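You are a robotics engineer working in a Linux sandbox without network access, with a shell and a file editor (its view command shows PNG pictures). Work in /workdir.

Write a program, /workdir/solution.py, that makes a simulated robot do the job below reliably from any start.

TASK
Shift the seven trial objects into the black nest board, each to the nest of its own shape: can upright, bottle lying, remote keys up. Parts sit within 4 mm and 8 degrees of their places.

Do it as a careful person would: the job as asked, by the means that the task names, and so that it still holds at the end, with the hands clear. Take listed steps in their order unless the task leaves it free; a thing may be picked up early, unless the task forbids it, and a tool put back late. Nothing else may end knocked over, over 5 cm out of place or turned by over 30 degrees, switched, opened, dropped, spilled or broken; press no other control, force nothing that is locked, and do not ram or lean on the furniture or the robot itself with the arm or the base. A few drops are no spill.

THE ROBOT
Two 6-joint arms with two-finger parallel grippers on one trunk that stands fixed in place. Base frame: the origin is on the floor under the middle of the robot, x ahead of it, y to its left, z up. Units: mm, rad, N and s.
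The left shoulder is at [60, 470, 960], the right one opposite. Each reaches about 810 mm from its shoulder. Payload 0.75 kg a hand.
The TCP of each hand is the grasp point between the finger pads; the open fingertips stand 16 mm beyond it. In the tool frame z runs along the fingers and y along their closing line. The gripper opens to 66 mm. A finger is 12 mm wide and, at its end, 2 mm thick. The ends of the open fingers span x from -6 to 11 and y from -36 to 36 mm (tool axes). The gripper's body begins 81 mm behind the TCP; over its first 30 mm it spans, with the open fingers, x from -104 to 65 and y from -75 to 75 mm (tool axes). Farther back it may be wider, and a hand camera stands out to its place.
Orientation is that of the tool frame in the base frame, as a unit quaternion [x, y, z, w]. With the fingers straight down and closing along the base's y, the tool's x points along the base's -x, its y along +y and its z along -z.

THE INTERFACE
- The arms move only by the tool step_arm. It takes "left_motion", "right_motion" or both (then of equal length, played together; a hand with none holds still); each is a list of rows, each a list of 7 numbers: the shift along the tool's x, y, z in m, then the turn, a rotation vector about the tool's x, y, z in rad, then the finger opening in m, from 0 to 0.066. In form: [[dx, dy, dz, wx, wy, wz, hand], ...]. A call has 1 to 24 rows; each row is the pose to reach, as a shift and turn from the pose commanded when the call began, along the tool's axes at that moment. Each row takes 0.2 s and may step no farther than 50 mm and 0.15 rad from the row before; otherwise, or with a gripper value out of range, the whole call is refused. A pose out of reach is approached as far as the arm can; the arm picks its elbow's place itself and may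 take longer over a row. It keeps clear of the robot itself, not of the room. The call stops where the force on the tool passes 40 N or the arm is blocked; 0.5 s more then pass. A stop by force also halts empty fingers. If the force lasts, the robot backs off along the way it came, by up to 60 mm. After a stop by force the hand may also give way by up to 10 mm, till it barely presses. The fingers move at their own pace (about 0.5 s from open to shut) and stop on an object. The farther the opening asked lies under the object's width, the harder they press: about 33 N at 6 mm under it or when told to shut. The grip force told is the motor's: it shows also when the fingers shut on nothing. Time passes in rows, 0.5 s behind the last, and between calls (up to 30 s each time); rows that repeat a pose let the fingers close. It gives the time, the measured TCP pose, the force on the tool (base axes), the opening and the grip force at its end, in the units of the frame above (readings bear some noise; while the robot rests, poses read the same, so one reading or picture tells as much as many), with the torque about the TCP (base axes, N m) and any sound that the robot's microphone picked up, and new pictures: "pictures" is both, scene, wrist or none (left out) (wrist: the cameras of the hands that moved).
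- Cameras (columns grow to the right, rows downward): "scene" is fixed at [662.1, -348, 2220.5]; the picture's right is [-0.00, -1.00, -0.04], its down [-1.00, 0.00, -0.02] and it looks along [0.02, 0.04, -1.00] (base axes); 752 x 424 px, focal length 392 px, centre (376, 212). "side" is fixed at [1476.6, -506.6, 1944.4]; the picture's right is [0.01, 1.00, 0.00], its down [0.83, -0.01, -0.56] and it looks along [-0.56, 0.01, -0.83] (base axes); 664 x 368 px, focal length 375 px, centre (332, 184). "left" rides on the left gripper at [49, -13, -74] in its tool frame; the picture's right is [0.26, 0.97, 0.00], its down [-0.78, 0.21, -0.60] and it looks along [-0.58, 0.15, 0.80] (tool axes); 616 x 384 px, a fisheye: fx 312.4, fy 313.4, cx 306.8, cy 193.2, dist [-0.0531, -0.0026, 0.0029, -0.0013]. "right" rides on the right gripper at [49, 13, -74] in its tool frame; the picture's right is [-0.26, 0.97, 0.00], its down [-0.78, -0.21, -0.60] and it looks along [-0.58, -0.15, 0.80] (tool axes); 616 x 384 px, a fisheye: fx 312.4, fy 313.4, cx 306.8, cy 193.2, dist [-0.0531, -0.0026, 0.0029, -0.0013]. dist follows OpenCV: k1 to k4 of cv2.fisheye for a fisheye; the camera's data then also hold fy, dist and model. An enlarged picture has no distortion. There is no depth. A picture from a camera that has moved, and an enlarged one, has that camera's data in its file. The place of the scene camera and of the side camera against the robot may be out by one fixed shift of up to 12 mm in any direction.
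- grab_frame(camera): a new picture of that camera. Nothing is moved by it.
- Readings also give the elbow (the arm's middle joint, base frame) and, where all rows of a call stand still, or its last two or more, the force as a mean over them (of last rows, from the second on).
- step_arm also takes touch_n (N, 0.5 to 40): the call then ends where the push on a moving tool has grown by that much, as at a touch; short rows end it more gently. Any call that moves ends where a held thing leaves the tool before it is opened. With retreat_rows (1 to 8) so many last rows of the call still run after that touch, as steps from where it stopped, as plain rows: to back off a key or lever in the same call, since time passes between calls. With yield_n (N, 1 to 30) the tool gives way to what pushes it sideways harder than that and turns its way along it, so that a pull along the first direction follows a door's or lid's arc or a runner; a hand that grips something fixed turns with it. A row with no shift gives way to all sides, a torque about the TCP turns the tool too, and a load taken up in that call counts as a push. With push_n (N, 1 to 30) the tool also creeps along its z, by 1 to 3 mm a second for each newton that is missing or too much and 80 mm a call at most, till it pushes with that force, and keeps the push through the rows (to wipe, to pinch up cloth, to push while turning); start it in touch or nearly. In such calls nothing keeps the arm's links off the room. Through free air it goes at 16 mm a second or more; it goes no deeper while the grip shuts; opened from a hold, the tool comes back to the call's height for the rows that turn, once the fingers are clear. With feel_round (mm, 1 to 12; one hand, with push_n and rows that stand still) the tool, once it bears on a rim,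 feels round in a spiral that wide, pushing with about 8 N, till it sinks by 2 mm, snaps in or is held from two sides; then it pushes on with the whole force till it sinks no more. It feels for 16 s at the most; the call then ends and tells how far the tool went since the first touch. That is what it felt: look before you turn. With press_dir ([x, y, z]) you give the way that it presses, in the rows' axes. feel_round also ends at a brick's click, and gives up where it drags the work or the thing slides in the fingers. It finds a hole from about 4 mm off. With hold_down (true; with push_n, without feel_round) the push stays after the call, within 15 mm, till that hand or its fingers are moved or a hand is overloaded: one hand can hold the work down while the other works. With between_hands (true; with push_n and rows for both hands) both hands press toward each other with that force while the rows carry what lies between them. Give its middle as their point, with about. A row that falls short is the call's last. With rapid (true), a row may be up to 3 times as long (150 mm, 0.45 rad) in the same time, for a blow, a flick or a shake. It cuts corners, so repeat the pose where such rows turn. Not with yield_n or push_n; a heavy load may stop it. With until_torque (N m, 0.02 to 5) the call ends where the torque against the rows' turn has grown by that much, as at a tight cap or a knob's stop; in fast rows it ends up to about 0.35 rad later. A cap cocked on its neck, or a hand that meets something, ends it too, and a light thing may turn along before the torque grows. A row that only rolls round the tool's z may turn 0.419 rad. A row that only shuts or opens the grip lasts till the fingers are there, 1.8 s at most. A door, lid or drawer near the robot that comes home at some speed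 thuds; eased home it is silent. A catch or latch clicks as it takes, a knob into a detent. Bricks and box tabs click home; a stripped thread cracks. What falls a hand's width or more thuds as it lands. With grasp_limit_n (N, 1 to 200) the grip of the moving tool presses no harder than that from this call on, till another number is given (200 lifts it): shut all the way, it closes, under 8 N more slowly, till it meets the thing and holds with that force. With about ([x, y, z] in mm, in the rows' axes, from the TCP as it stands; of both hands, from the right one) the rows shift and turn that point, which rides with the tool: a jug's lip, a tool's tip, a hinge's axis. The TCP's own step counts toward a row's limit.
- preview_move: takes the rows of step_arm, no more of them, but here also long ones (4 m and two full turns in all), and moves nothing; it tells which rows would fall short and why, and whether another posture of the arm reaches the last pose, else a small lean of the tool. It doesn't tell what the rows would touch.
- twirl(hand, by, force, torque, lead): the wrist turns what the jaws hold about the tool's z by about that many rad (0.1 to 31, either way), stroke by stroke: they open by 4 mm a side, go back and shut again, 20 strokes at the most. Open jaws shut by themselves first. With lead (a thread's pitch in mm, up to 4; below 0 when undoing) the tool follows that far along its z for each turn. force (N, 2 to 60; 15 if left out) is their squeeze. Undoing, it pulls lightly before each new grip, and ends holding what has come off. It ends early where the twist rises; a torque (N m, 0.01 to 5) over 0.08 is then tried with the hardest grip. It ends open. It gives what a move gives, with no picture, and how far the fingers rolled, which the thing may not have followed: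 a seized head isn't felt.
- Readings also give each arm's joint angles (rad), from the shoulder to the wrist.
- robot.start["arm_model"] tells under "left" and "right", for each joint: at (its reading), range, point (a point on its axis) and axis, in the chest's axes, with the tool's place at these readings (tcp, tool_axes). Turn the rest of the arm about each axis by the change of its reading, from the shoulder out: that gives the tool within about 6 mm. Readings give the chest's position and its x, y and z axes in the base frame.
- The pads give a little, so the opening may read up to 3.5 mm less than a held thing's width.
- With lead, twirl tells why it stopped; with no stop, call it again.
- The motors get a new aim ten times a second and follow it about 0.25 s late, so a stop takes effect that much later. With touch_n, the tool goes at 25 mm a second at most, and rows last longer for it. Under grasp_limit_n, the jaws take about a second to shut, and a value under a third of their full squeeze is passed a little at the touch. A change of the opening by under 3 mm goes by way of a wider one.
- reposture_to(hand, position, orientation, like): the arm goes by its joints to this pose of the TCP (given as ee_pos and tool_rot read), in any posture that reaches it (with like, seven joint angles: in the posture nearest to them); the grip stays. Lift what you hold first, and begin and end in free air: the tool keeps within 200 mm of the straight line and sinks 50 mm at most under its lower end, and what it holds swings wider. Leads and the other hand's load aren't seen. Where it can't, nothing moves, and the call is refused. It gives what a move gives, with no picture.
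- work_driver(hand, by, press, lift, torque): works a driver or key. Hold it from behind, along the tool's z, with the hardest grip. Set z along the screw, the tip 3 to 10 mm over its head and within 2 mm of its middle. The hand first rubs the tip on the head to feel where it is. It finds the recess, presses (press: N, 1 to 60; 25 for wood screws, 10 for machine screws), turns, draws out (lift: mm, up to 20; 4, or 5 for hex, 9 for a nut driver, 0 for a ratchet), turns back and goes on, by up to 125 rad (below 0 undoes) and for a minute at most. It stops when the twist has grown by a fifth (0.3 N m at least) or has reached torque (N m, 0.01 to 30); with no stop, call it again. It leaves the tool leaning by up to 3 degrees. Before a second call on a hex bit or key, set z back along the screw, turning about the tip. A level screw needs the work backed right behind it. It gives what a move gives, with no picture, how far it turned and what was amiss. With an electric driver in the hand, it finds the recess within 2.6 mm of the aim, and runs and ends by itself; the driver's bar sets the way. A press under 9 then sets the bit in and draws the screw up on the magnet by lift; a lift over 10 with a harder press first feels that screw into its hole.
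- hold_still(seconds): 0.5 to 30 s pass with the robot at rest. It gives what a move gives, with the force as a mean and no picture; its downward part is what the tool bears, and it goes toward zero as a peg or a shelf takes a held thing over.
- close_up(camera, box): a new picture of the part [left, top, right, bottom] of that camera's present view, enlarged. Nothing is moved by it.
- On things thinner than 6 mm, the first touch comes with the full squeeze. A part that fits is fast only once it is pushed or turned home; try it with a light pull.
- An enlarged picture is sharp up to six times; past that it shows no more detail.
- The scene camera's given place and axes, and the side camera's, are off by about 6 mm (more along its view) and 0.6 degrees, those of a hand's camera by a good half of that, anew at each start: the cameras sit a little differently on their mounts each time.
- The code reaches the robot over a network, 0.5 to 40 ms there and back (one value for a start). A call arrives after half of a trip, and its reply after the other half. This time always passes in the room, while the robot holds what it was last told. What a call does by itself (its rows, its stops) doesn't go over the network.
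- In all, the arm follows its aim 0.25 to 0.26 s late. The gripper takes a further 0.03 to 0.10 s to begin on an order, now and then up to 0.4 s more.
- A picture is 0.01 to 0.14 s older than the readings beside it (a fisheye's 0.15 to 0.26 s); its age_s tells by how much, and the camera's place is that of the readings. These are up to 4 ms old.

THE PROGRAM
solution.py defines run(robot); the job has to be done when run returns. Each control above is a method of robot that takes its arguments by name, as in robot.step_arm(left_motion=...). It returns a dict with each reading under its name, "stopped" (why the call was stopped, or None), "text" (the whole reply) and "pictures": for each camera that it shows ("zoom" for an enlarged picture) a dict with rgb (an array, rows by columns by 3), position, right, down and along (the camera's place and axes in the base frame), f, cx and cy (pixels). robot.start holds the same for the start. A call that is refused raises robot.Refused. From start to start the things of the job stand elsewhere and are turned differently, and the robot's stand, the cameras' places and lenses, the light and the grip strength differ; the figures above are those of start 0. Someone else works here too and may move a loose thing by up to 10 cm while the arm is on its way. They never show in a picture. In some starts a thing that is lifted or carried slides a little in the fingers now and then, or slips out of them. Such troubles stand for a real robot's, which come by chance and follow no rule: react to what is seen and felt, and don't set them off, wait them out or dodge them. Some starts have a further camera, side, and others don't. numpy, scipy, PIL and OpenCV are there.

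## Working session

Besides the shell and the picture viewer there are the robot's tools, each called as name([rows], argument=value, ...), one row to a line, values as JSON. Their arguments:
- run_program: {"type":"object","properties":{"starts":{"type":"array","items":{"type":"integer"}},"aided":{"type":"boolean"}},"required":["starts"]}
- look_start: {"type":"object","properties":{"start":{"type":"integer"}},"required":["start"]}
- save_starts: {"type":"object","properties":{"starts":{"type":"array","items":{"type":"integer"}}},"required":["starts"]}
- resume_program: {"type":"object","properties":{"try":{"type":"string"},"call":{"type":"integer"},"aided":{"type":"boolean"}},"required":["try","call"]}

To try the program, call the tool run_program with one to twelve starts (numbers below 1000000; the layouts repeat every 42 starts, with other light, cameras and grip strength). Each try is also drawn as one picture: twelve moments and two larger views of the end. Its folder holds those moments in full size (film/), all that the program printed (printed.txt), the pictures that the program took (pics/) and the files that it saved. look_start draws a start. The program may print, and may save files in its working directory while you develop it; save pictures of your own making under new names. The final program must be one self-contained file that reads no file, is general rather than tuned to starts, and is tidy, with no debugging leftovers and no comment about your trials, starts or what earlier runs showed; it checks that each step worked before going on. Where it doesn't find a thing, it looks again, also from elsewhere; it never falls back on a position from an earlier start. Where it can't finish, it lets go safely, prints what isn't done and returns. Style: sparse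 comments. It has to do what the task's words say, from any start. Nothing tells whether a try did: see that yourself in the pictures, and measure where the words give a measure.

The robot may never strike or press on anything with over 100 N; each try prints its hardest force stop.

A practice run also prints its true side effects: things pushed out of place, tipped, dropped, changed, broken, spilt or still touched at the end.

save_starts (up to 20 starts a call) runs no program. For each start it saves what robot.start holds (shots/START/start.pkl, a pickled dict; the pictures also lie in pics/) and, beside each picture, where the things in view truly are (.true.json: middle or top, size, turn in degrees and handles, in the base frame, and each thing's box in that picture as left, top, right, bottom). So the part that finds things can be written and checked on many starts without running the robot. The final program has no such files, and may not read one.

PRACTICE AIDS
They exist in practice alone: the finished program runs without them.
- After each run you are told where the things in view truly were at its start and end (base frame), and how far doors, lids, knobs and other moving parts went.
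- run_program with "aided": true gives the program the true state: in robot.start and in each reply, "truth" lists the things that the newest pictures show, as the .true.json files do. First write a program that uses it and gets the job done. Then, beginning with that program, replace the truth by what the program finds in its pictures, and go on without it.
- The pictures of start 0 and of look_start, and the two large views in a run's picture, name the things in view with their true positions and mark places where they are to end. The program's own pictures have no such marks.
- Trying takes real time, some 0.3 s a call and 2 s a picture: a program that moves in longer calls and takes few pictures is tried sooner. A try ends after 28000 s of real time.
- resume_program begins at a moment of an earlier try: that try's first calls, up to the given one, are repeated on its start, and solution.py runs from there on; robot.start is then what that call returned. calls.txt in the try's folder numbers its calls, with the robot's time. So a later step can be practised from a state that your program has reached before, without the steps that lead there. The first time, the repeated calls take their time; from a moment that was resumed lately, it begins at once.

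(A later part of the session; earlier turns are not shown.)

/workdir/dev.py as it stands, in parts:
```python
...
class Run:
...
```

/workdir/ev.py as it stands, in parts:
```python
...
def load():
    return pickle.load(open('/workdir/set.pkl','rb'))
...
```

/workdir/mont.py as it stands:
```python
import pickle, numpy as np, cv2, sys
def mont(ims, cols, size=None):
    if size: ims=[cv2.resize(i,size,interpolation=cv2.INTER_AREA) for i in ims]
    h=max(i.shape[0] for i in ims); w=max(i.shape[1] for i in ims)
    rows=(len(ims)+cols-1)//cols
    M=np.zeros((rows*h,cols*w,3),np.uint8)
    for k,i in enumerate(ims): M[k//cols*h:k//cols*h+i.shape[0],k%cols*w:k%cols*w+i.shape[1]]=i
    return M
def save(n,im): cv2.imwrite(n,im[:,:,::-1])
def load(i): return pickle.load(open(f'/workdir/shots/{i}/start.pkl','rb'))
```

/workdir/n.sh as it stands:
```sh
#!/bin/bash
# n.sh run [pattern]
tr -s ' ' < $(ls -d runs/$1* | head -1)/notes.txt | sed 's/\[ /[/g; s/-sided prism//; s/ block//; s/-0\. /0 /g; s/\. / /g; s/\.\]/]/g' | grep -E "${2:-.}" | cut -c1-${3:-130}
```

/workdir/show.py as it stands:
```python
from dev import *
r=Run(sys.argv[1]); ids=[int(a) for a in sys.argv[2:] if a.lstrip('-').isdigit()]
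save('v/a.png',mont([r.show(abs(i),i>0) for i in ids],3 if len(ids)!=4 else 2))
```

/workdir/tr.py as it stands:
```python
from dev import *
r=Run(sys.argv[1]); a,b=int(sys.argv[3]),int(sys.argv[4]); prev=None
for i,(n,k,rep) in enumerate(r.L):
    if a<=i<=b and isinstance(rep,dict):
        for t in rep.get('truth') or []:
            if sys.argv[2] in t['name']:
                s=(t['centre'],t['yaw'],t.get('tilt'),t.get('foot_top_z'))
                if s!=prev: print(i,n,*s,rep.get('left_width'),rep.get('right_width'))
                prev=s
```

run_program(starts=[48,50,51,52], aided=true)

```text
start 48: the program ran to its end; ended at 690 s after 307 calls; force stops 0; side effects: none; picture: runs/018_start48/film.png
truly, at the start (base frame, mm): mini can middle [266.0, 62.0, 794.0], turned -59.0 degrees; mini bottle middle [295.0, 152.0, 768.0], turned 171.0 degrees; mini remote middle [422.0, 141.0, 759.0], turned 176.0 degrees; wooden cube middle [363.0, 40.0, 767.0], turned 134.0 degrees; three-sided prism middle [400.0, -32.0, 768.0], turned 42.0 degrees; six-sided prism middle [270.0, -17.0, 771.0], turned -95.0 degrees; oval block middle [504.0, 75.0, 765.0], turned 100.0 degrees; wooden peg middle [493.0, -120.0, 793.0], turned -90.0 degrees; turntable run button middle [588.0, -55.0, 790.0], slid to -0.0 (shut 0.0, open 2.0); peg board middle [495.0, -180.0, 764.0], turned -88.0 degrees; wooden peg middle [560.0, -178.0, 785.0], turned -90.0 degrees; turntable platter middle [730.0, 25.0, 796.0], turned to 0.0 degrees (shut 0.0, open 360.0); wooden peg middle [567.0, -238.0, 785.0], turned -90.0 degrees; scan turntable middle [728.0, 25.0, 901.0], turned -90.0 degrees
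truly, at the end (base frame, mm): mini can middle [254.0, -8.0, 775.0], turned 121.0 degrees; mini bottle middle [383.0, -145.0, 774.0], turned 95.0 degrees; mini remote middle [381.0, -295.0, 765.0], turned -90.0 degrees; wooden cube middle [288.0, -273.0, 773.0], turned 90.0 degrees; three-sided prism middle [279.0, -212.0, 774.0], turned 30.0 degrees; six-sided prism middle [229.0, 26.0, 771.0], turned -119.0 degrees; oval block middle [513.0, 21.0, 764.0], turned -177.0 degrees; tennis ball middle [484.0, -412.0, 787.0], turned -73.0 degrees; small grey tray middle [484.0, -412.0, 761.0], turned -73.0 degrees
truly, parts that move: turntable run button slides from 0 (shut) to 2 (open) mm: -0 at the start, -0 to -0 on the way, -0 at the end; turntable platter turns from 0 (shut) to 360 (open) degrees: 0 at the start, 0 to 0 on the way, 0 at the end
Not in their nests: six-sided prism, oval block, can

start 50: the program ran to its end; ended at 906 s after 428 calls; force stops 0; side effects: none; picture: runs/018_start50/film.png
truly, at the start (base frame, mm): mini can middle [483.0, 14.0, 794.0], turned -97.0 degrees; mini bottle middle [409.0, 101.0, 768.0], turned 170.0 degrees; mini remote middle [547.0, 100.0, 759.0], turned -179.0 degrees; wooden cube middle [563.0, -52.0, 767.0], turned 40.0 degrees; three-sided prism middle [340.0, -56.0, 768.0], turned 150.0 degrees; six-sided prism middle [418.0, -22.0, 771.0], turned 8.0 degrees; oval block middle [482.0, -74.0, 765.0], turned -94.0 degrees; wooden peg middle [593.0, -170.0, 793.0], turned -90.0 degrees; peg board middle [595.0, -230.0, 764.0], turned -88.0 degrees; wooden peg middle [660.0, -228.0, 785.0], turned -90.0 degrees; tennis ball middle [571.0, -436.0, 787.0], turned -96.0 degrees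; wooden peg middle [667.0, -288.0, 785.0], turned -90.0 degrees; small grey tray middle [571.0, -436.0, 761.0], turned -96.0 degrees; turntable run button middle [688.0, -105.0, 790.0], slid to -0.0 (shut 0.0, open 2.0)
truly, at the end (base frame, mm): mini can middle [544.0, -268.0, 777.0], turned 10.0 degrees; mini bottle middle [483.0, -196.0, 774.0], turned 96.0 degrees; mini remote middle [407.0, 8.0, 766.0], turned 14.0 degrees; wooden cube middle [388.0, -322.0, 773.0], turned -90.0 degrees; three-sided prism middle [404.0, -253.0, 775.0], turned -89.0 degrees; six-sided prism middle [388.0, -210.0, 777.0], turned 30.0 degrees; oval block middle [388.0, -151.0, 771.0], turned -90.0 degrees; tennis ball middle [571.0, -436.0, 787.0], turned -96.0 degrees; small grey tray middle [571.0, -436.0, 761.0], turned -96.0 degrees
truly, parts that move: turntable run button slides from 0 (shut) to 2 (open) mm: -0 at the start, -0 to -0 on the way, -0 at the end; turntable platter turns from 0 (shut) to 360 (open) degrees: 0 at the start, 0 to 0 on the way, 0 at the end
Not in their nests: three-sided prism, remote, can

start 51: the program ran to its end; ended at 1860 s after 805 calls; force stops 0; side effects: none; picture: runs/018_start51/film.png
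truly, at the start (base frame, mm): mini can middle [486.0, -136.0, 794.0], turned -170.0 degrees; mini bottle middle [465.0, -38.0, 768.0], turned -177.0 degrees; mini remote middle [555.0, 35.0, 759.0], turned -172.0 degrees; wooden cube middle [393.0, -108.0, 767.0], turned -133.0 degrees; three-sided prism middle [547.0, 102.0, 768.0], turned 72.0 degrees; six-sided prism middle [324.0, -135.0, 771.0], turned 80.0 degrees; oval block middle [559.0, -119.0, 765.0], turned -150.0 degrees; wooden peg middle [593.0, -220.0, 793.0], turned -90.0 degrees; peg board middle [595.0, -280.0, 764.0], turned -88.0 degrees; wooden peg middle [660.0, -278.0, 785.0], turned -90.0 degrees; tennis ball middle [617.0, -462.0, 787.0], turned -60.0 degrees; wooden peg middle [667.0, -338.0, 785.0], turned -90.0 degrees; small grey tray middle [617.0, -462.0, 761.0], turned -60.0 degrees; turntable run button middle [688.0, -155.0, 790.0], slid to -0.0 (shut 0.0, open 2.0); letter block middle [755.0, -295.0, 767.0], turned -78.0 degrees
truly, at the end (base frame, mm): 
truly, parts that move: turntable run button slides from 0 (shut) to 2 (open) mm: -0 at the start, -0 to -0 on the way, -0 at the end; turntable platter turns from 0 (shut) to 360 (open) degrees: 0 at the start, 0 to 0 on the way, 0 at the end
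Not in their nests: three-sided prism, remote, can

start 52: the program ran to its end; ended at 937 s after 484 calls; force stops 0; side effects: none; picture: runs/018_start52/film.png
truly, at the start (base frame, mm): mini can middle [269.0, 48.0, 794.0], turned -38.0 degrees; mini bottle middle [304.0, 189.0, 768.0], turned -162.0 degrees; mini remote middle [464.0, 182.0, 759.0], turned 175.0 degrees; wooden cube middle [408.0, 31.0, 767.0], turned -70.0 degrees; three-sided prism middle [343.0, 113.0, 768.0], turned -98.0 degrees; six-sided prism middle [447.0, 120.0, 771.0], turned -65.0 degrees; oval block middle [479.0, 28.0, 765.0], turned 128.0 degrees; wooden peg middle [493.0, -70.0, 793.0], turned -90.0 degrees; peg board middle [495.0, -130.0, 764.0], turned -88.0 degrees; wooden peg middle [560.0, -128.0, 785.0], turned -90.0 degrees; turntable run button middle [588.0, -5.0, 790.0], slid to -0.0 (shut 0.0, open 2.0); wooden peg middle [567.0, -188.0, 785.0], turned -90.0 degrees; tennis ball middle [512.0, -344.0, 787.0], turned -67.0 degrees
truly, at the end (base frame, mm): mini can middle [289.0, -288.0, 800.0], turned -68.0 degrees; mini bottle middle [382.0, -95.0, 774.0], turned 95.0 degrees; mini remote middle [381.0, -245.0, 765.0], turned -89.0 degrees; wooden cube middle [288.0, -222.0, 773.0], turned -90.0 degrees; three-sided prism middle [289.0, -165.0, 774.0], turned -90.0 degrees; six-sided prism middle [287.0, -110.0, 777.0], turned -90.0 degrees; oval block middle [289.0, -52.0, 771.0], turned -90.0 degrees; tennis ball middle [512.0, -344.0, 787.0], turned -67.0 degrees; small grey tray middle [512.0, -344.0, 761.0], turned -67.0 degrees
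truly, parts that move: turntable run button slides from 0 (shut) to 2 (open) mm: -0 at the start, -0 to -0 on the way, -0 at the end; turntable platter turns from 0 (shut) to 360 (open) degrees: 0 at the start, 0 to 0 on the way, 0 at the end
All seven objects are in their nests.
```

```bash
cd /workdir; for s in 48 50; do echo "== $s"; ./n.sh 018_start$s 'PLAN|SABO|MISS|TROUBLE|missing|Error|cpu|found|mount' 110 | awk '$1>6 || /mount/'; done
```

```text
== 48
 2 mount right 125 0.93 [-2.7 1.7 0.7 -0.1 0 0.1]
 4 mount left 110 1.00 [0.9 -1 -6.1 -0.1 0.1 0.1]
 7 missing []
 7 PLAN can right 0.09 True [-6 0]
 9 mount right 125 1.00 [-2.7 1.7 0.7 -0.1 0 0.1]
 12 TROUBLE the can is not where it was
 15 found can 0.63 0.00 [0.9 307.8 44.1] [0 0 1] 0.20
 15 missing []
 15 PLAN can right 0.87 True [18 -0]
 31 SABOTAGE can [50.6 161.7 111.1]
 34 TROUBLE dropped on purpose
 38 found six 0.80 0.12 [-101.2 244 21.1] [0 0 1] 0.20
 40 found can 0.75 0.00 [-76.5 209.7 24.8] [-1 0 -0] 0.20
 40 missing []
 40 PLAN three right 0.05 True [0 0]
 52 SABOTAGE three [-34.5 25.2 58.8]
 55 TROUBLE dropped on purpose
 59 found cube 0.91 0.00 [31.1 260 17 ] [0 0 1] 0.20
 59 found oval 0.96 0.00 [171.9 295.8 14.9] [0 0 1] 0.20
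 59 found remote 1.00 0.00 [89 361.9 9.5] [0 0 1] 0.20
 59 found bottle 0.88 0.00 [-36.6 371.8 17.7] [0 0 1] 0.20
 59 found can 0.84 0.00 [-76.9 209.9 24.8] [-1 0 0] 0.20
 61 found six 1.00 0.00 [-101.1 244 21.1] [0 0 1] 0.20
 63 mount right 125 1.00 [-2.8 1.7 0.8 -0.1 0 0.1]
 63 found three 0.88 0.00 [-55.3 1.4 33.5] [-0.4 0 0.9] 6.00
 63 missing []
 63 PLAN cube right 0.43 True [-12 0]
 66 found bottle 0.94 0.47 [-37 373.5 17.7] [0 0 1] 0.20
 66 PLAN cube right 0.43 True [-12 0]
 79 SABOTAGE cube [37.7 168.1 94 ]
 82 TROUBLE dropped on purpose
 85 found cube 0.93 0.00 [-23.6 193.7 17 ] [0 0 1] 0.20
 88 found three 0.88 0.00 [-56.8 -2 30.2] [0.1 -0.3 0.9] 6.00
 88 missing []
 88 PLAN three right 0.24 True [-6 2.9]
 91 TROUBLE the three is not where it was
 97 found three 1.00 0.00 [-32.2 28.1 30.2] [-0.2 0 1 ] 6.00
 97 missing []
 97 PLAN cube right 0.40 True [12 -0]
122 PLAN three right 0.17 True [6 -0.7]
145 PLAN bottle left 3.24 False [-6 -0]
150 mount left 110 1.00 [0.8 -1 -6.1 -0.1 0.2 0.1]
164 SABOTAGE bottle [22.3 235.5 101.7]
167 TROUBLE dropped on purpose
170 found bottle 0.89 0.00 [52.7 211.3 17.6] [0 0 1] 0.20
170 missing []
170 PLAN bottle right 0.26 True [0 -0]
195 PLAN oval left 3.66 True [-30 -0]
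212 SABOTAGE oval [91.7 205.1 99 ]
215 TROUBLE dropped on purpose
218 found oval 0.98 0.00 [180.8 242.3 13.9] [-0.1 1 0 ] 0.20
218 missing []
218 PLAN remote left 3.75 False [0 0.2]
233 SABOTAGE remote [29.1 230.9 82.1]
236 TROUBLE dropped on purpose
239 found remote 1.00 0.00 [30.5 220.3 9.5] [0 0 1] 0.20
239 missing []
239 PLAN remote right 0.62 True [0 0]
275 missing []
286 found cube 1.00 0.00 [-44.1 -52.4 23 ] [0 0 1] 0.70
286 found three 0.97 0.00 [-49.9 3.3 24 ] [0 0 1] 0.70
286 found six 0.73 0.00 [-103 246.6 21.1] [0 0 1] 0.20
286 found oval 0.98 0.00 [181 242.2 13.9] [-0.1 1 0 ] 0.20
286 found remote 0.98 0.00 [49.5 -75.2 15.5] [0 0 1] 0.70
286 found bottle 0.97 0.00 [51 75.9 23.6] [0 0 1] 0.70
286 found can 0.84 0.00 [-78.5 212.6 24.8] [-1 0 0] 0.20
287 missing []
289 mount right 129 1.00 [-3.1 1.5 1.6 -0.1 0 0.1]
298 missing []
cpu 257
== 50
 2 mount right 113 1.00 [3.7 -1 -4 -0.1 -0.1 0.4]
 4 mount left 117 0.98 [6.3 0.2 -0.5 -0.1 0 0 ]
 7 missing []
 7 PLAN can right 2.03 True [24 0]
 9 mount right 113 1.00 [3.7 -1 -4 -0.1 -0.1 0.4]
 24 SABOTAGE can [36.2 23.9 105.4]
 27 TROUBLE dropped on purpose
 33 found can 0.90 0.00 [85.1 0.3 40.3] [-1 -0.1 0 ] 6.00
 33 missing []
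 33 PLAN three right 0.01 True [0 0]
 47 SABOTAGE three [-51.2 67.3 78.6]
 50 TROUBLE dropped on purpose
 61 mount left 118 1.00 [6.3 0.1 -0.4 -0.1 0 0 ]
 64 found three 1.00 0.00 [-5.8 -0.9 25.7] [-0.5 0.9 0 ] 6.00
 64 missing []
 64 PLAN six right 0.10 True [-6 0.1]
 77 SABOTAGE six [-10.7 196 89.3]
 80 TROUBLE dropped on purpose
 84 found cube 0.96 0.00 [131 218.4 16.9] [0 0 1] 0.20
 84 found six 0.92 0.00 [-11.4 194.8 21 ] [0 0 1] 0.20
 84 found oval 1.00 0.00 [49.5 196.7 15 ] [0 0 1] 0.20
 84 found remote 1.00 0.00 [114 371.7 9.4] [0 0 1] 0.20
 84 found bottle 0.92 0.00 [-23.2 372.2 17.6] [0 0 1] 0.20
 88 mount right 113 1.00 [3.7 -1 -4.1 -0.1 -0.1 0.4]
 88 found three 0.84 0.00 [-51.8 5.9 31.3] [0 -0.3 0.9] 6.00
 88 found can 0.92 0.00 [85.6 0.3 39.4] [-0.9 0.4 0 ] 6.00
 88 missing []
 88 PLAN six right 0.00 True [0 0]
112 PLAN three right 0.16 True [-6 2.5]
117 TROUBLE the three is not where it was
123 found three 0.81 0.00 [-57.4 -1 31.6] [0 -0.4 0.9] 6.00
123 missing []
123 PLAN oval right 1.00 True [-6 -0.1]
137 SABOTAGE oval [33.2 176.1 67.3]
140 TROUBLE dropped on purpose
143 found oval 1.00 0.00 [52.6 181.7 15 ] [0 0 1] 0.20
151 mount left 118 1.00 [6.2 0.1 -0.4 -0.1 0 0 ]
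154 found three 1.00 0.00 [-5.8 -0.7 25.9] [-0.5 0.9 0 ] 6.00
154 missing []
154 PLAN oval right 0.91 True [-6 0]
178 PLAN cube right 1.83 True [-24 0]
192 SABOTAGE cube [3.7 -26.7 142.4]
195 TROUBLE dropped on purpose
200 found cube 1.00 0.00 [-47.5 -115.6 28.9] [0 0.3 0.9] 6.00
202 found three 0.82 0.00 [-52.9 -1.4 32.9] [0 -0.4 0.9] 6.00
202 missing []
202 PLAN cube right 0.24 True [12 -0.2]
228 PLAN three right 0.76 True [-6 0.7]
233 found three 0.90 0.47 [-27.3 22.5 27.2] [-0.5 0.9 0 ] 6.00
233 PLAN bottle left 3.06 False [0 0]
249 SABOTAGE bottle [-80.5 270.5 51.4]
252 TROUBLE dropped on purpose
255 found bottle 0.92 0.00 [-87 267 17.6] [0 0 1] 0.20
256 missing []
256 PLAN bottle right 0.04 True [0 -0]
283 found can 0.95 0.29 [111.9 -1.1 24.7] [-1 0 -0] 0.20
283 PLAN remote left 4.52 False [18 -0.2]
302 SABOTAGE remote [-22 292.9 57.3]
305 TROUBLE dropped on purpose
332 missing ['remote']
362 missing ['remote']
369 found six 1.00 0.00 [-44.3 60.2 27 ] [0 0 1] 0.70
369 found oval 0.88 0.00 [-44.1 119.1 21 ] [0 0 1] 0.70
369 found bottle 0.98 0.00 [51 74.3 23.5] [0 0 1] 0.70
369 found can 0.94 0.00 [112.1 -0.8 24.7] [-1 0 -0] 0.20
373 mount right 113 1.00 [3.6 -1 -3.9 -0.1 -0.1 0.4]
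373 found cube 0.97 0.00 [-44.4 -51.6 23 ] [0 0 1] 0.70
373 found three 0.89 0.00 [-27.8 23.2 28.5] [-0.6 0.8 -0.1] 6.00
380 mount left 118 1.00 [6 0.1 0.3 -0.1 0 0 ]
394 missing ['remote']
423 missing ['remote']
cpu 287
```

```bash
cd /workdir; for s in 51 52; do echo "== $s"; ./n.sh 018_start$s 'PLAN|SABO|MISS|TROUBLE|missing|Error|cpu|found' 100 | awk '$1>6' | head -120; done
```

```text
== 51
 7 missing []
 7 PLAN can right 0.00 True [0 -0]
 23 SABOTAGE can [8.9 -66.2 113.1]
 26 TROUBLE dropped on purpose
 32 found can 0.80 0.00 [-29.5 -112.3 40.3] [-1 -0.2 -0.1] 6.00
 32 missing []
 32 PLAN six right 0.00 True [0 -0]
 44 SABOTAGE six [-69.4 118.2 57 ]
 47 TROUBLE dropped on purpose
 55 found can 0.81 0.00 [-28.4 -112.2 39.1] [-0.9 0.3 -0.1] 6.00
 57 found six 0.90 0.00 [-67.3 119.5 33.2] [0 0 1] 6.00
 57 missing []
 57 PLAN cube right 0.04 True [0 0.1]
 71 SABOTAGE cube [-11 68 121.5]
 74 TROUBLE dropped on purpose
 78 found three 1.00 0.00 [120.8 421 18 ] [0 0 1] 0.20
 78 found oval 0.98 0.00 [127.3 201.2 15 ] [0 0 1] 0.20
 78 found remote 1.00 0.00 [122.9 355.6 9.5] [0 0 1] 0.20
 78 found bottle 0.86 0.00 [33.3 282.2 17.7] [0 0 1] 0.20
 82 found cube 0.94 0.00 [-14.6 48.9 31.4] [0.1 0.2 1 ] 6.00
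 89 found can 0.65 0.00 [323.2 24.9 24.5] [-1 0 0] 0.20
104 missing ['six']
104 PLAN cube right 0.07 True [0 -3.4]
127 PLAN bottle right 0.44 True [12 -0]
131 found bottle 0.82 0.03 [86.1 255.5 17.7] [0 0 1] 0.20
131 PLAN bottle right 0.80 True [12 0]
140 TROUBLE stopped in row 7 (right hand): the held thing left the tool; the commanded pose is now t
143 found bottle 0.81 0.00 [83.8 255.5 17.6] [0 0 1] 0.20
153 found can 0.69 0.00 [324.2 24 24.5] [-1 0 0] 0.20
168 missing ['six']
168 PLAN bottle right 0.75 True [12 -0]
181 SABOTAGE bottle [72.1 139 105.6]
184 TROUBLE dropped on purpose
192 found six 0.97 0.00 [-73.9 118.9 35.8] [-0.2 0 1 ] 6.00
197 found can 0.66 0.00 [323.7 23.6 24.5] [-1 0 0] 0.20
207 found bottle 0.95 0.00 [81.7 140.1 32.5] [0 -0.1 1 ] 6.00
207 missing []
207 PLAN six right 0.06 True [0 -0.9]
230 PLAN bottle right 0.27 True [-6 -0.3]
253 PLAN three left 3.87 False [-12 0]
270 SABOTAGE three [33.2 339.5 70.9]
273 TROUBLE dropped on purpose
280 found three 0.89 0.00 [33.9 325.1 11.8] [-0.5 0.9 0 ] 0.20
288 found can 0.63 0.00 [321.4 28.8 24.6] [-1 0 0] 0.20
288 missing []
288 PLAN oval right 4.06 True [-12 0.1]
304 SABOTAGE oval [-17.4 125.8 97.9]
307 TROUBLE dropped on purpose
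310 found oval 0.98 0.00 [-36.6 218.5 14 ] [-0.1 1 0 ] 0.20
315 found can 0.80 0.00 [182.6 73.3 35.9] [-0.9 0.4 0 ] 6.00
315 missing []
315 PLAN remote left 6.89 False [30 -0.5]
331 SABOTAGE remote [29 303 95.3]
334 TROUBLE dropped on purpose
338 found cube 1.00 0.00 [-43.7 -52.1 23 ] [0 0 1] 0.70
338 found three 0.81 0.00 [55.6 339.6 11.7] [-0.5 0.9 0 ] 0.20
338 found six 0.74 0.00 [-43.3 60.6 26.9] [0 0 1] 0.70
338 found oval 0.95 0.00 [-41.2 216 13.9] [-0.1 1 0 ] 0.20
338 found bottle 0.96 0.00 [50.2 75.4 23.6] [0 0 1] 0.70
360 found can 0.79 0.00 [-23.4 -124.6 36.7] [-0.9 0.3 -0.1] 6.00
365 missing ['remote']
365 PLAN can right 5.35 True [-41.3 9.6]
389 PLAN oval right 9.42 True [35.8 -5.9]
416 PLAN three right 9.63 True [-48 0]
427 TROUBLE the three is not gripped well
454 missing ['remote']
454 PLAN three right 9.99 True [-48 -0]
465 TROUBLE the three is not gripped well
492 missing ['remote']
492 PLAN three right 9.27 True [-48 -0]
503 TROUBLE the three is not gripped well
507 found cube 1.00 0.00 [-43.7 -52 23 ] [0 0 1] 0.70
507 found oval 1.00 0.00 [-43 118.9 20.9] [0 0 1] 0.70
507 found bottle 0.96 0.00 [50.2 75.5 23.7] [0 0 1] 0.70
514 found six 0.86 0.00 [-41.8 57.8 32 ] [-0.3 0.1 0.9] 6.00
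514 found can 0.78 0.00 [-42.9 -116 50.2] [0 0 1] 0.70
516 found three 0.97 0.00 [57.8 347 11.8] [-0.5 0.9 0 ] 0.20
533 missing ['remote']
533 PLAN six right 0.24 True [6 3.8]
537 PLAN three right 10.73 True [-48 0]
548 TROUBLE the three is not gripped well
574 missing ['remote']
574 PLAN three right 9.67 True [-48 0]
585 TROUBLE the three is not gripped well
611 missing ['remote']
611 PLAN three right 10.20 True [-48 0]
622 TROUBLE the three is not gripped well
626 found cube 1.00 0.00 [-43.7 -52 23 ] [0 0 1] 0.70
626 found three 0.83 0.00 [60.9 352 11.8] [-0.5 0.9 0 ] 0.20
626 found six 0.74 0.00 [-43.3 60.7 26.9] [0 0 1] 0.70
626 found oval 1.00 0.00 [-43 118.9 20.9] [0 0 1] 0.70
626 found bottle 0.96 0.00 [50.2 75.5 23.7] [0 0 1] 0.70
632 found can 0.67 0.00 [-43.7 -115.4 50.5] [0 0 1] 6.00
651 missing ['remote']
651 PLAN can right 0.19 True [0 -3.3]
654 PLAN three right 10.85 True [-48 0]
664 TROUBLE the three is not gripped well
690 missing ['remote']
700 found three 0.83 0.00 [61.6 353.2 11.8] [-0.5 0.9 0 ] 0.20
704 found three 0.96 0.00 [61.5 353.4 11.7] [-0.5 0.9 0 ] 0.20
721 found can 0.80 0.00 [-43.1 -115.9 50.2] [0 0 1] 0.70
725 missing ['remote']
736 found cube 1.00 0.00 [-43.7 -52 23 ] [0 0 1] 0.70
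736 found three 0.85 0.00 [61.6 353.2 11.8] [-0.5 0.9 0 ] 0.20
736 found six 0.74 0.00 [-43.3 60.6 26.9] [0 0 1] 0.70
736 found oval 1.00 0.00 [-43 118.9 20.9] [0 0 1] 0.70
736 found bottle 0.96 0.00 [50.1 75.5 23.7] [0 0 1] 0.70
757 found can 0.80 0.00 [-43.1 -115.8 50.2] [0 0 1] 0.70
761 missing ['remote']
771 found three 0.85 0.00 [61.6 353.2 11.8] [-0.5 0.9 0 ] 0.20
775 found three 0.98 0.00 [61.4 353 11.7] [-0.5 0.9 0 ] 0.20
792 found can 0.82 0.00 [-43.1 -115.8 50.2] [0 0 1] 0.70
796 missing ['remote']
cpu 593
== 52
 7 missing []
 7 PLAN can right 0.11 True [-6 -0]
 22 SABOTAGE can [-9.6 -5.2 90.3]
 25 TROUBLE dropped on purpose
 31 found can 0.70 0.00 [-6.5 -4.6 57.8] [0 0 1] 6.00
 31 missing []
 31 PLAN can right 0.00 True [0 0.3]
 55 PLAN cube right 0.75 True [12 0]
 68 SABOTAGE cube [-8.8 1.8 53.7]
 71 TROUBLE dropped on purpose
 79 found cube 1.00 0.00 [-18.5 10.3 30.5] [0 0 1] 6.00
 79 missing []
 79 PLAN cube right 0.09 True [6 0.8]
102 PLAN six left 0.84 True [-12 0]
119 SABOTAGE six [-4.5 92 59.6]
122 TROUBLE dropped on purpose
136 found six 1.00 0.00 [-16.1 102.1 35.1] [0 0 1] 6.00
136 missing []
136 PLAN six right 0.01 True [0 0.7]
159 PLAN three right 1.77 True [-24 0]
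171 SABOTAGE three [-5.4 129.8 74.2]
174 TROUBLE dropped on purpose
188 found three 0.98 0.00 [-6.1 129.5 32 ] [0 0 1] 6.00
188 missing []
188 PLAN three right 0.03 True [0 0.9]
212 PLAN bottle left 1.89 True [-18 -0.2]
218 found bottle 0.80 0.00 [-64.3 295.5 17.7] [0 0 1] 0.20
218 PLAN bottle left 3.23 False [0 0]
230 TROUBLE stopped in row 2 (left hand): the held thing left the tool; the commanded pose is now th
233 found bottle 0.80 0.00 [-81.2 300.3 17.6] [0 0 1] 0.20
234 missing []
234 PLAN oval right 3.52 True [-24 -0.1]
249 SABOTAGE oval [-18.1 138.4 102.1]
252 TROUBLE dropped on purpose
255 found oval 0.97 0.00 [90.9 236.4 13.8] [-0.1 1 0 ] 0.20
256 missing []
256 PLAN remote left 3.61 False [0 -0]
270 SABOTAGE remote [70.1 267.6 74.3]
273 TROUBLE dropped on purpose
277 found six 1.00 0.00 [-44.3 60.2 27.1] [0 0 1] 0.70
277 found oval 1.00 0.00 [91.5 235.8 13.8] [-0.1 1 0 ] 0.20
277 found remote 1.00 0.00 [82.9 339 9.4] [0 0 1] 0.20
277 found bottle 0.79 0.00 [-81 300.5 17.6] [0 0 1] 0.20
279 found three 0.98 0.00 [-49.2 4.5 23.7] [0 0 1] 0.70
281 found cube 0.85 0.00 [-44.5 -52.4 22.9] [0 0 1] 0.70
281 found can 0.65 0.00 [-44 -117.4 49.9] [0 0 1] 0.70
281 missing []
281 PLAN bottle left 3.60 False [-12 -0]
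309 PLAN bottle right 0.27 True [-6 0]
321 TROUBLE stopped in row 8 (right hand): the held thing left the tool; the commanded pose is now t
324 found bottle 0.82 0.00 [-34.8 199.4 17.6] [0 0 1] 0.20
325 missing []
325 PLAN bottle right 0.58 True [0 -0]
351 PLAN remote left 3.64 False [0 0.1]
375 PLAN remote right 1.01 True [-6 0]
403 PLAN oval left 8.83 True [35.8 6 ]
427 MISS
438 MISS
451 PLAN oval right 0.97 True [-6 0.1]
cpu 264
```

```bash
cd /workdir; ./n.sh 018_start51 'grasp|width|HELD' 110 | awk '$1>365'; python3 tr.py 018_start51 three 270 805 | head -30; python3 tr.py 018_start51 remote 325 805 | head; python3 tr.py 018_start50 remote 298 428 | head; python3 show.py 018_start51 420 422 -342 377 401 403
```

```text
372 grasp [0 0.4 0.6 -0.4 -0.3 0.2]
373 width 48.90 49.21
375 HELD can 257 0.65 [-0.4 -0.6 0.5 0 0 0.5] 48.90
398 grasp [0.8 2.1 1.9 0.6 -0.2 0 ]
399 width 52.60 53.13
401 HELD oval 62 1.00 [-0.2 -0.3 0.6 0.1 -0.1 0.5] 52.60
424 grasp [0.3 1.2 0.4 0 0 0.1]
425 width 8.70 16.15
462 grasp [0.5 3.5 1.1 0.4 -0.2 0.6]
463 width 8.90 16.01
500 grasp [0.5 -1.6 0 -0.7 -0.1 -0.2]
501 width 15.80 25.16
545 grasp [0 -1.9 -1.8 -0.5 0.2 0.3]
546 width 19.30 25.40
582 grasp [-0.1 1.5 0.2 0.2 0.1 0 ]
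583 width 16.10 25.32
619 grasp [-1.4 1.3 -0.4 0.1 0.2 0.4]
620 width 17.90 25.25
661 grasp [0.8 0.3 0.9 0.2 0.2 -0.2]
662 width 6.60 16.16
270 step_arm [460.0, 21.0, 818.0] 73.0 26 [790.0, 845.0] 33.9 53.1
271 step_arm [464.0, 1.0, 759.0] 56.0 90 [732.0, 785.0] 65.9 53.1
332 step_arm [488.0, 14.0, 759.0] 98.0 90 [732.0, 785.0] 65.9 65.8
325 step_arm [558.0, 36.0, 760.0] -172.0 0 [750.0, 769.0] 33.1 65.8
326 step_arm [558.0, 37.0, 780.0] -172.0 0 [770.0, 790.0] 33.1 65.8
328 step_arm [558.0, 36.0, 808.0] -172.0 0 [798.0, 817.0] 33.1 65.8
329 step_arm [464.0, -17.0, 810.0] 176.0 0 [800.0, 819.0] 33.1 65.8
330 step_arm [462.0, -17.0, 832.0] 176.0 0 [823.0, 842.0] 33.1 65.8
331 step_arm [463.0, -18.0, 846.0] 176.0 35 [809.0, 882.0] 33.1 65.8
332 step_arm [461.0, -93.0, 760.0] 139.0 180 [750.0, 769.0] 65.9 65.8
298 step_arm [545.0, 101.0, 806.0] -179.0 0 [797.0, 816.0] 31.8 52.0
299 step_arm [442.0, 44.0, 791.0] -48.0 25 [761.0, 822.0] 31.8 52.0
300 step_arm [403.0, 20.0, 793.0] 0.0 17 [770.0, 817.0] 31.8 52.0
301 step_arm [402.0, 21.0, 814.0] 1.0 16 [791.0, 838.0] 31.8 52.0
302 step_arm [407.0, 20.0, 809.0] 8.0 46 [764.0, 853.0] 31.8 52.0
303 step_arm [407.0, 8.0, 766.0] 14.0 90 [746.0, 786.0] 65.9 52.0Traceback (most recent call last):
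  File "/workdir/show.py", line 3, in <module>
    save('v/a.png',mont([r.show(abs(i),i>0) for i in ids],3 if len(ids)!=4 else 2))
                         ~~~~~~^^^^^^^^^^^^
  File "/workdir/dev.py", line 39, in show
    p=s.pic(i); im=p['rgb'].copy()
  File "/workdir/dev.py", line 29, in pic
    p=s.L[i][2]['pictures'][cam]; return dict(p,rgb=cv2.imdecode(p['rgb'],1))
      ~~~~~~~~~~~~~~~~~~~~~^^^^^
KeyError: 'zoom'
```

```bash
cd /workdir; python3 - <<'E'
from dev import *
r=Run('018_start51')
for i in (424,425,500,501,545,546,582,583):
    rep=r.L[i][2]; print(i,rep['right_ee_pos'],rep['right_ft_force'],rep['right_width'],rep['right_grasp_force'])
print([i for i in r.S if 330<i<430])
print(r.L[333][2]['text'][:1500])
E
python3 show.py 018_start51 420 422 498 -342 377 403 2>&1 | tail -1; grep -n -E "^ *(34[0-9]|37[0-9]|40[0-5])\b" runs/018_start51/calls.txt | cut -c1-60 | grep close
```

```text
424 [484.8, 23.3, 790.4] [-8.1, -13.8, 5.6] 38.0 0.1
425 [487.7, 25.4, 796.7] [-3.9, -8.0, 9.6] 8.7 25.4
500 [485.9, 26.5, 782.7] [-8.6, -15.0, 5.8] 46.8 0.1
501 [489.7, 29.3, 790.1] [-5.4, -9.8, 10.5] 15.8 25.1
545 [486.4, 26.6, 780.7] [-9.3, -13.6, 5.8] 47.9 0.0
546 [490.1, 28.5, 787.2] [-2.1, -2.4, 10.2] 19.3 24.8
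582 [487.8, 30.4, 783.1] [-10.0, -15.6, 5.9] 47.1 0.1
583 [491.2, 32.1, 790.2] [-2.5, -3.4, 9.1] 16.1 25.3
[343, 345, 347, 350, 354, 357, 360, 368, 370, 375, 379, 381, 385, 388, 394, 396, 401, 406, 408, 412, 415, 420, 422]
time: 836.4
left_ee_pos: [436.9, -9.0, 865.9]
left_tool_rot: [0.846, -0.024, 0.532, 0.011]
left_ft_force: [7.0, -13.3, -7.5]
left_mean force: [6.52, -12.58, -7.3]
left_wrist_torque: [-0.12, 0.12, -0.35]
left_width: 65.9
left_grasp_force: 0.1
left_joint angles: [1.173, 0.826, 0.0, 1.339, -1.4, 0.97, -1.143]
left_elbow: [163.8, 231.2, 1118.4]
right_ee_pos: [269.1, -590.1, 1004.6]
right_tool_rot: [0.002, 1.0, 0.004, -0.01]
right_ft_force: [3.2, -1.0, -1.2]
right_mean force: [3.62, -1.33, -0.84]
right_wrist_torque: [-0.05, 0.0, -0.02]
right_width: 65.8
right_grasp_force: 0.1
right_joint angles: [-0.518, -0.356, 0.0, 2.119, -0.003, 1.401, -0.515]
right_elbow: [18.5, -446.1, 1262.3]
left joints allow a turn about the tool's z of: [1.92, -4.189]
chest position: [-0.1, -0.0, 960.0]
chest axes: [[1.0, 0.0, 0.0], [0.0, 1.0, 0.0], [0.0, 0.0, 1.0]]
KeyError: 'zoom'
340:340 844.6 s close_up
343:343 851.4 s close_up
345:345 855.6 s close_up
347:347 859.3 s close_up
370:370 920.1 s close_up
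375:375 930.9 s close_up
379:379 941.0 s close_up
401:401 983.0 s close_up
```

```bash
cd /workdir; python3 - <<'E'
import pickle,numpy as np
L=pickle.load(open('layouts.pkl','rb')); print(type(L), len(L)); x=L[0] if not isinstance(L,dict) else list(L.values())[0]; print(x if len(str(x))<1500 else str(x)[:1500])
E
ls shots | tr '\n' ' '; python3 - <<'E'
import sys; sys.path.insert(0,'/workdir')
from dev import *
r=Run('018_start48'); print([i for i in r.S if 255<i<307])
ims=[cv2.imread(f)[:,:,::-1] for f in sorted(glob.glob('/workdir/runs/018_start48/film/*'))]; print([im.shape for im in ims], sorted(glob.glob('/workdir/runs/018_start48/film/*')))
E
```

```text
<class 'dict'> 41
(array([[   1. ,    0. ,    0. ,  431.5],
       [   0. ,    1. ,    0. , -170. ],
       [   0. ,    0. ,    1. ,  750. ],
       [   0. ,    0. ,    0. ,    1. ]]), {'can': array([[-9.84807753e-01, -1.73648178e-01,  0.00000000e+00,
         4.05000000e+02],
       [ 1.73648178e-01, -9.84807753e-01,  0.00000000e+00,
         1.09000000e+02],
       [ 0.00000000e+00,  0.00000000e+00,  1.00000000e+00,
         7.94000000e+02],
       [ 0.00000000e+00,  0.00000000e+00,  0.00000000e+00,
         1.00000000e+00]]), 'bottle': array([[ 9.98629535e-01, -5.23359562e-02,  0.00000000e+00,
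         3.80000000e+02],
       [ 5.23359562e-02,  9.98629535e-01,  0.00000000e+00,
         1.86000000e+02],
       [ 0.00000000e+00,  0.00000000e+00,  1.00000000e+00,
         7.67646958e+02],
       [ 0.00000000e+00,  0.00000000e+00,  0.00000000e+00,
         1.00000000e+00]]), 'remote': array([[-9.81627183e-01,  1.90808995e-01,  0.00000000e+00,
         5.15000000e+02],
       [-1.90808995e-01, -9.81627183e-01,  0.00000000e+00,
         1.95000000e+02],
       [ 0.00000000e+00,  0.00000000e+00,  1.00000000e+00,
         7.59500000e+02],
       [ 0.00000000e+00,  0.00000000e+00,  0.00000000e+00,
         1.00000000e+00]]), 'cube': array([[-8.82947593e-01,  4.69471563e-01,  0.00000000e+00,
         4.30000000e+02],
       [-4.69471563e-01, -8.82947593e-01,  0.00000000e+00,
         3.70000000e+01],
       [ 0.00000000e+00,  0.00000000e+00,  1.00000000e+00,
         7.67000000e+02],
       [ 0.00000
0 1 10 11 12 126 127 13 14 15 16 17 18 19 2 20 21 22 23 24 25 26 27 28 29 3 30 31 32 33 34 35 36 37 38 39 4 40 41 42 43 44 45 5 6 7 8 84 85 9 [256, 260, 263, 267, 269, 271, 273, 277, 279, 281, 283, 289, 291, 293, 295, 300, 302, 304, 306]
[(400, 640, 3), (400, 640, 3), (400, 640, 3), (400, 640, 3), (400, 640, 3), (400, 640, 3), (400, 640, 3), (400, 640, 3), (400, 640, 3), (400, 640, 3), (400, 640, 3), (400, 640, 3)] ['/workdir/runs/018_start48/film/00_0s.png', '/workdir/runs/018_start48/film/01_25s.png', '/workdir/runs/018_start48/film/02_57s.png', '/workdir/runs/018_start48/film/03_94s.png', '/workdir/runs/018_start48/film/04_132s.png', '/workdir/runs/018_start48/film/05_169s.png', '/workdir/runs/018_start48/film/06_220s.png', '/workdir/runs/018_start48/film/07_276s.png', '/workdir/runs/018_start48/film/08_344s.png', '/workdir/runs/018_start48/film/09_455s.png', '/workdir/runs/018_start48/film/10_568s.png',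 '/workdir/runs/018_start48/film/11_690s.png']
```

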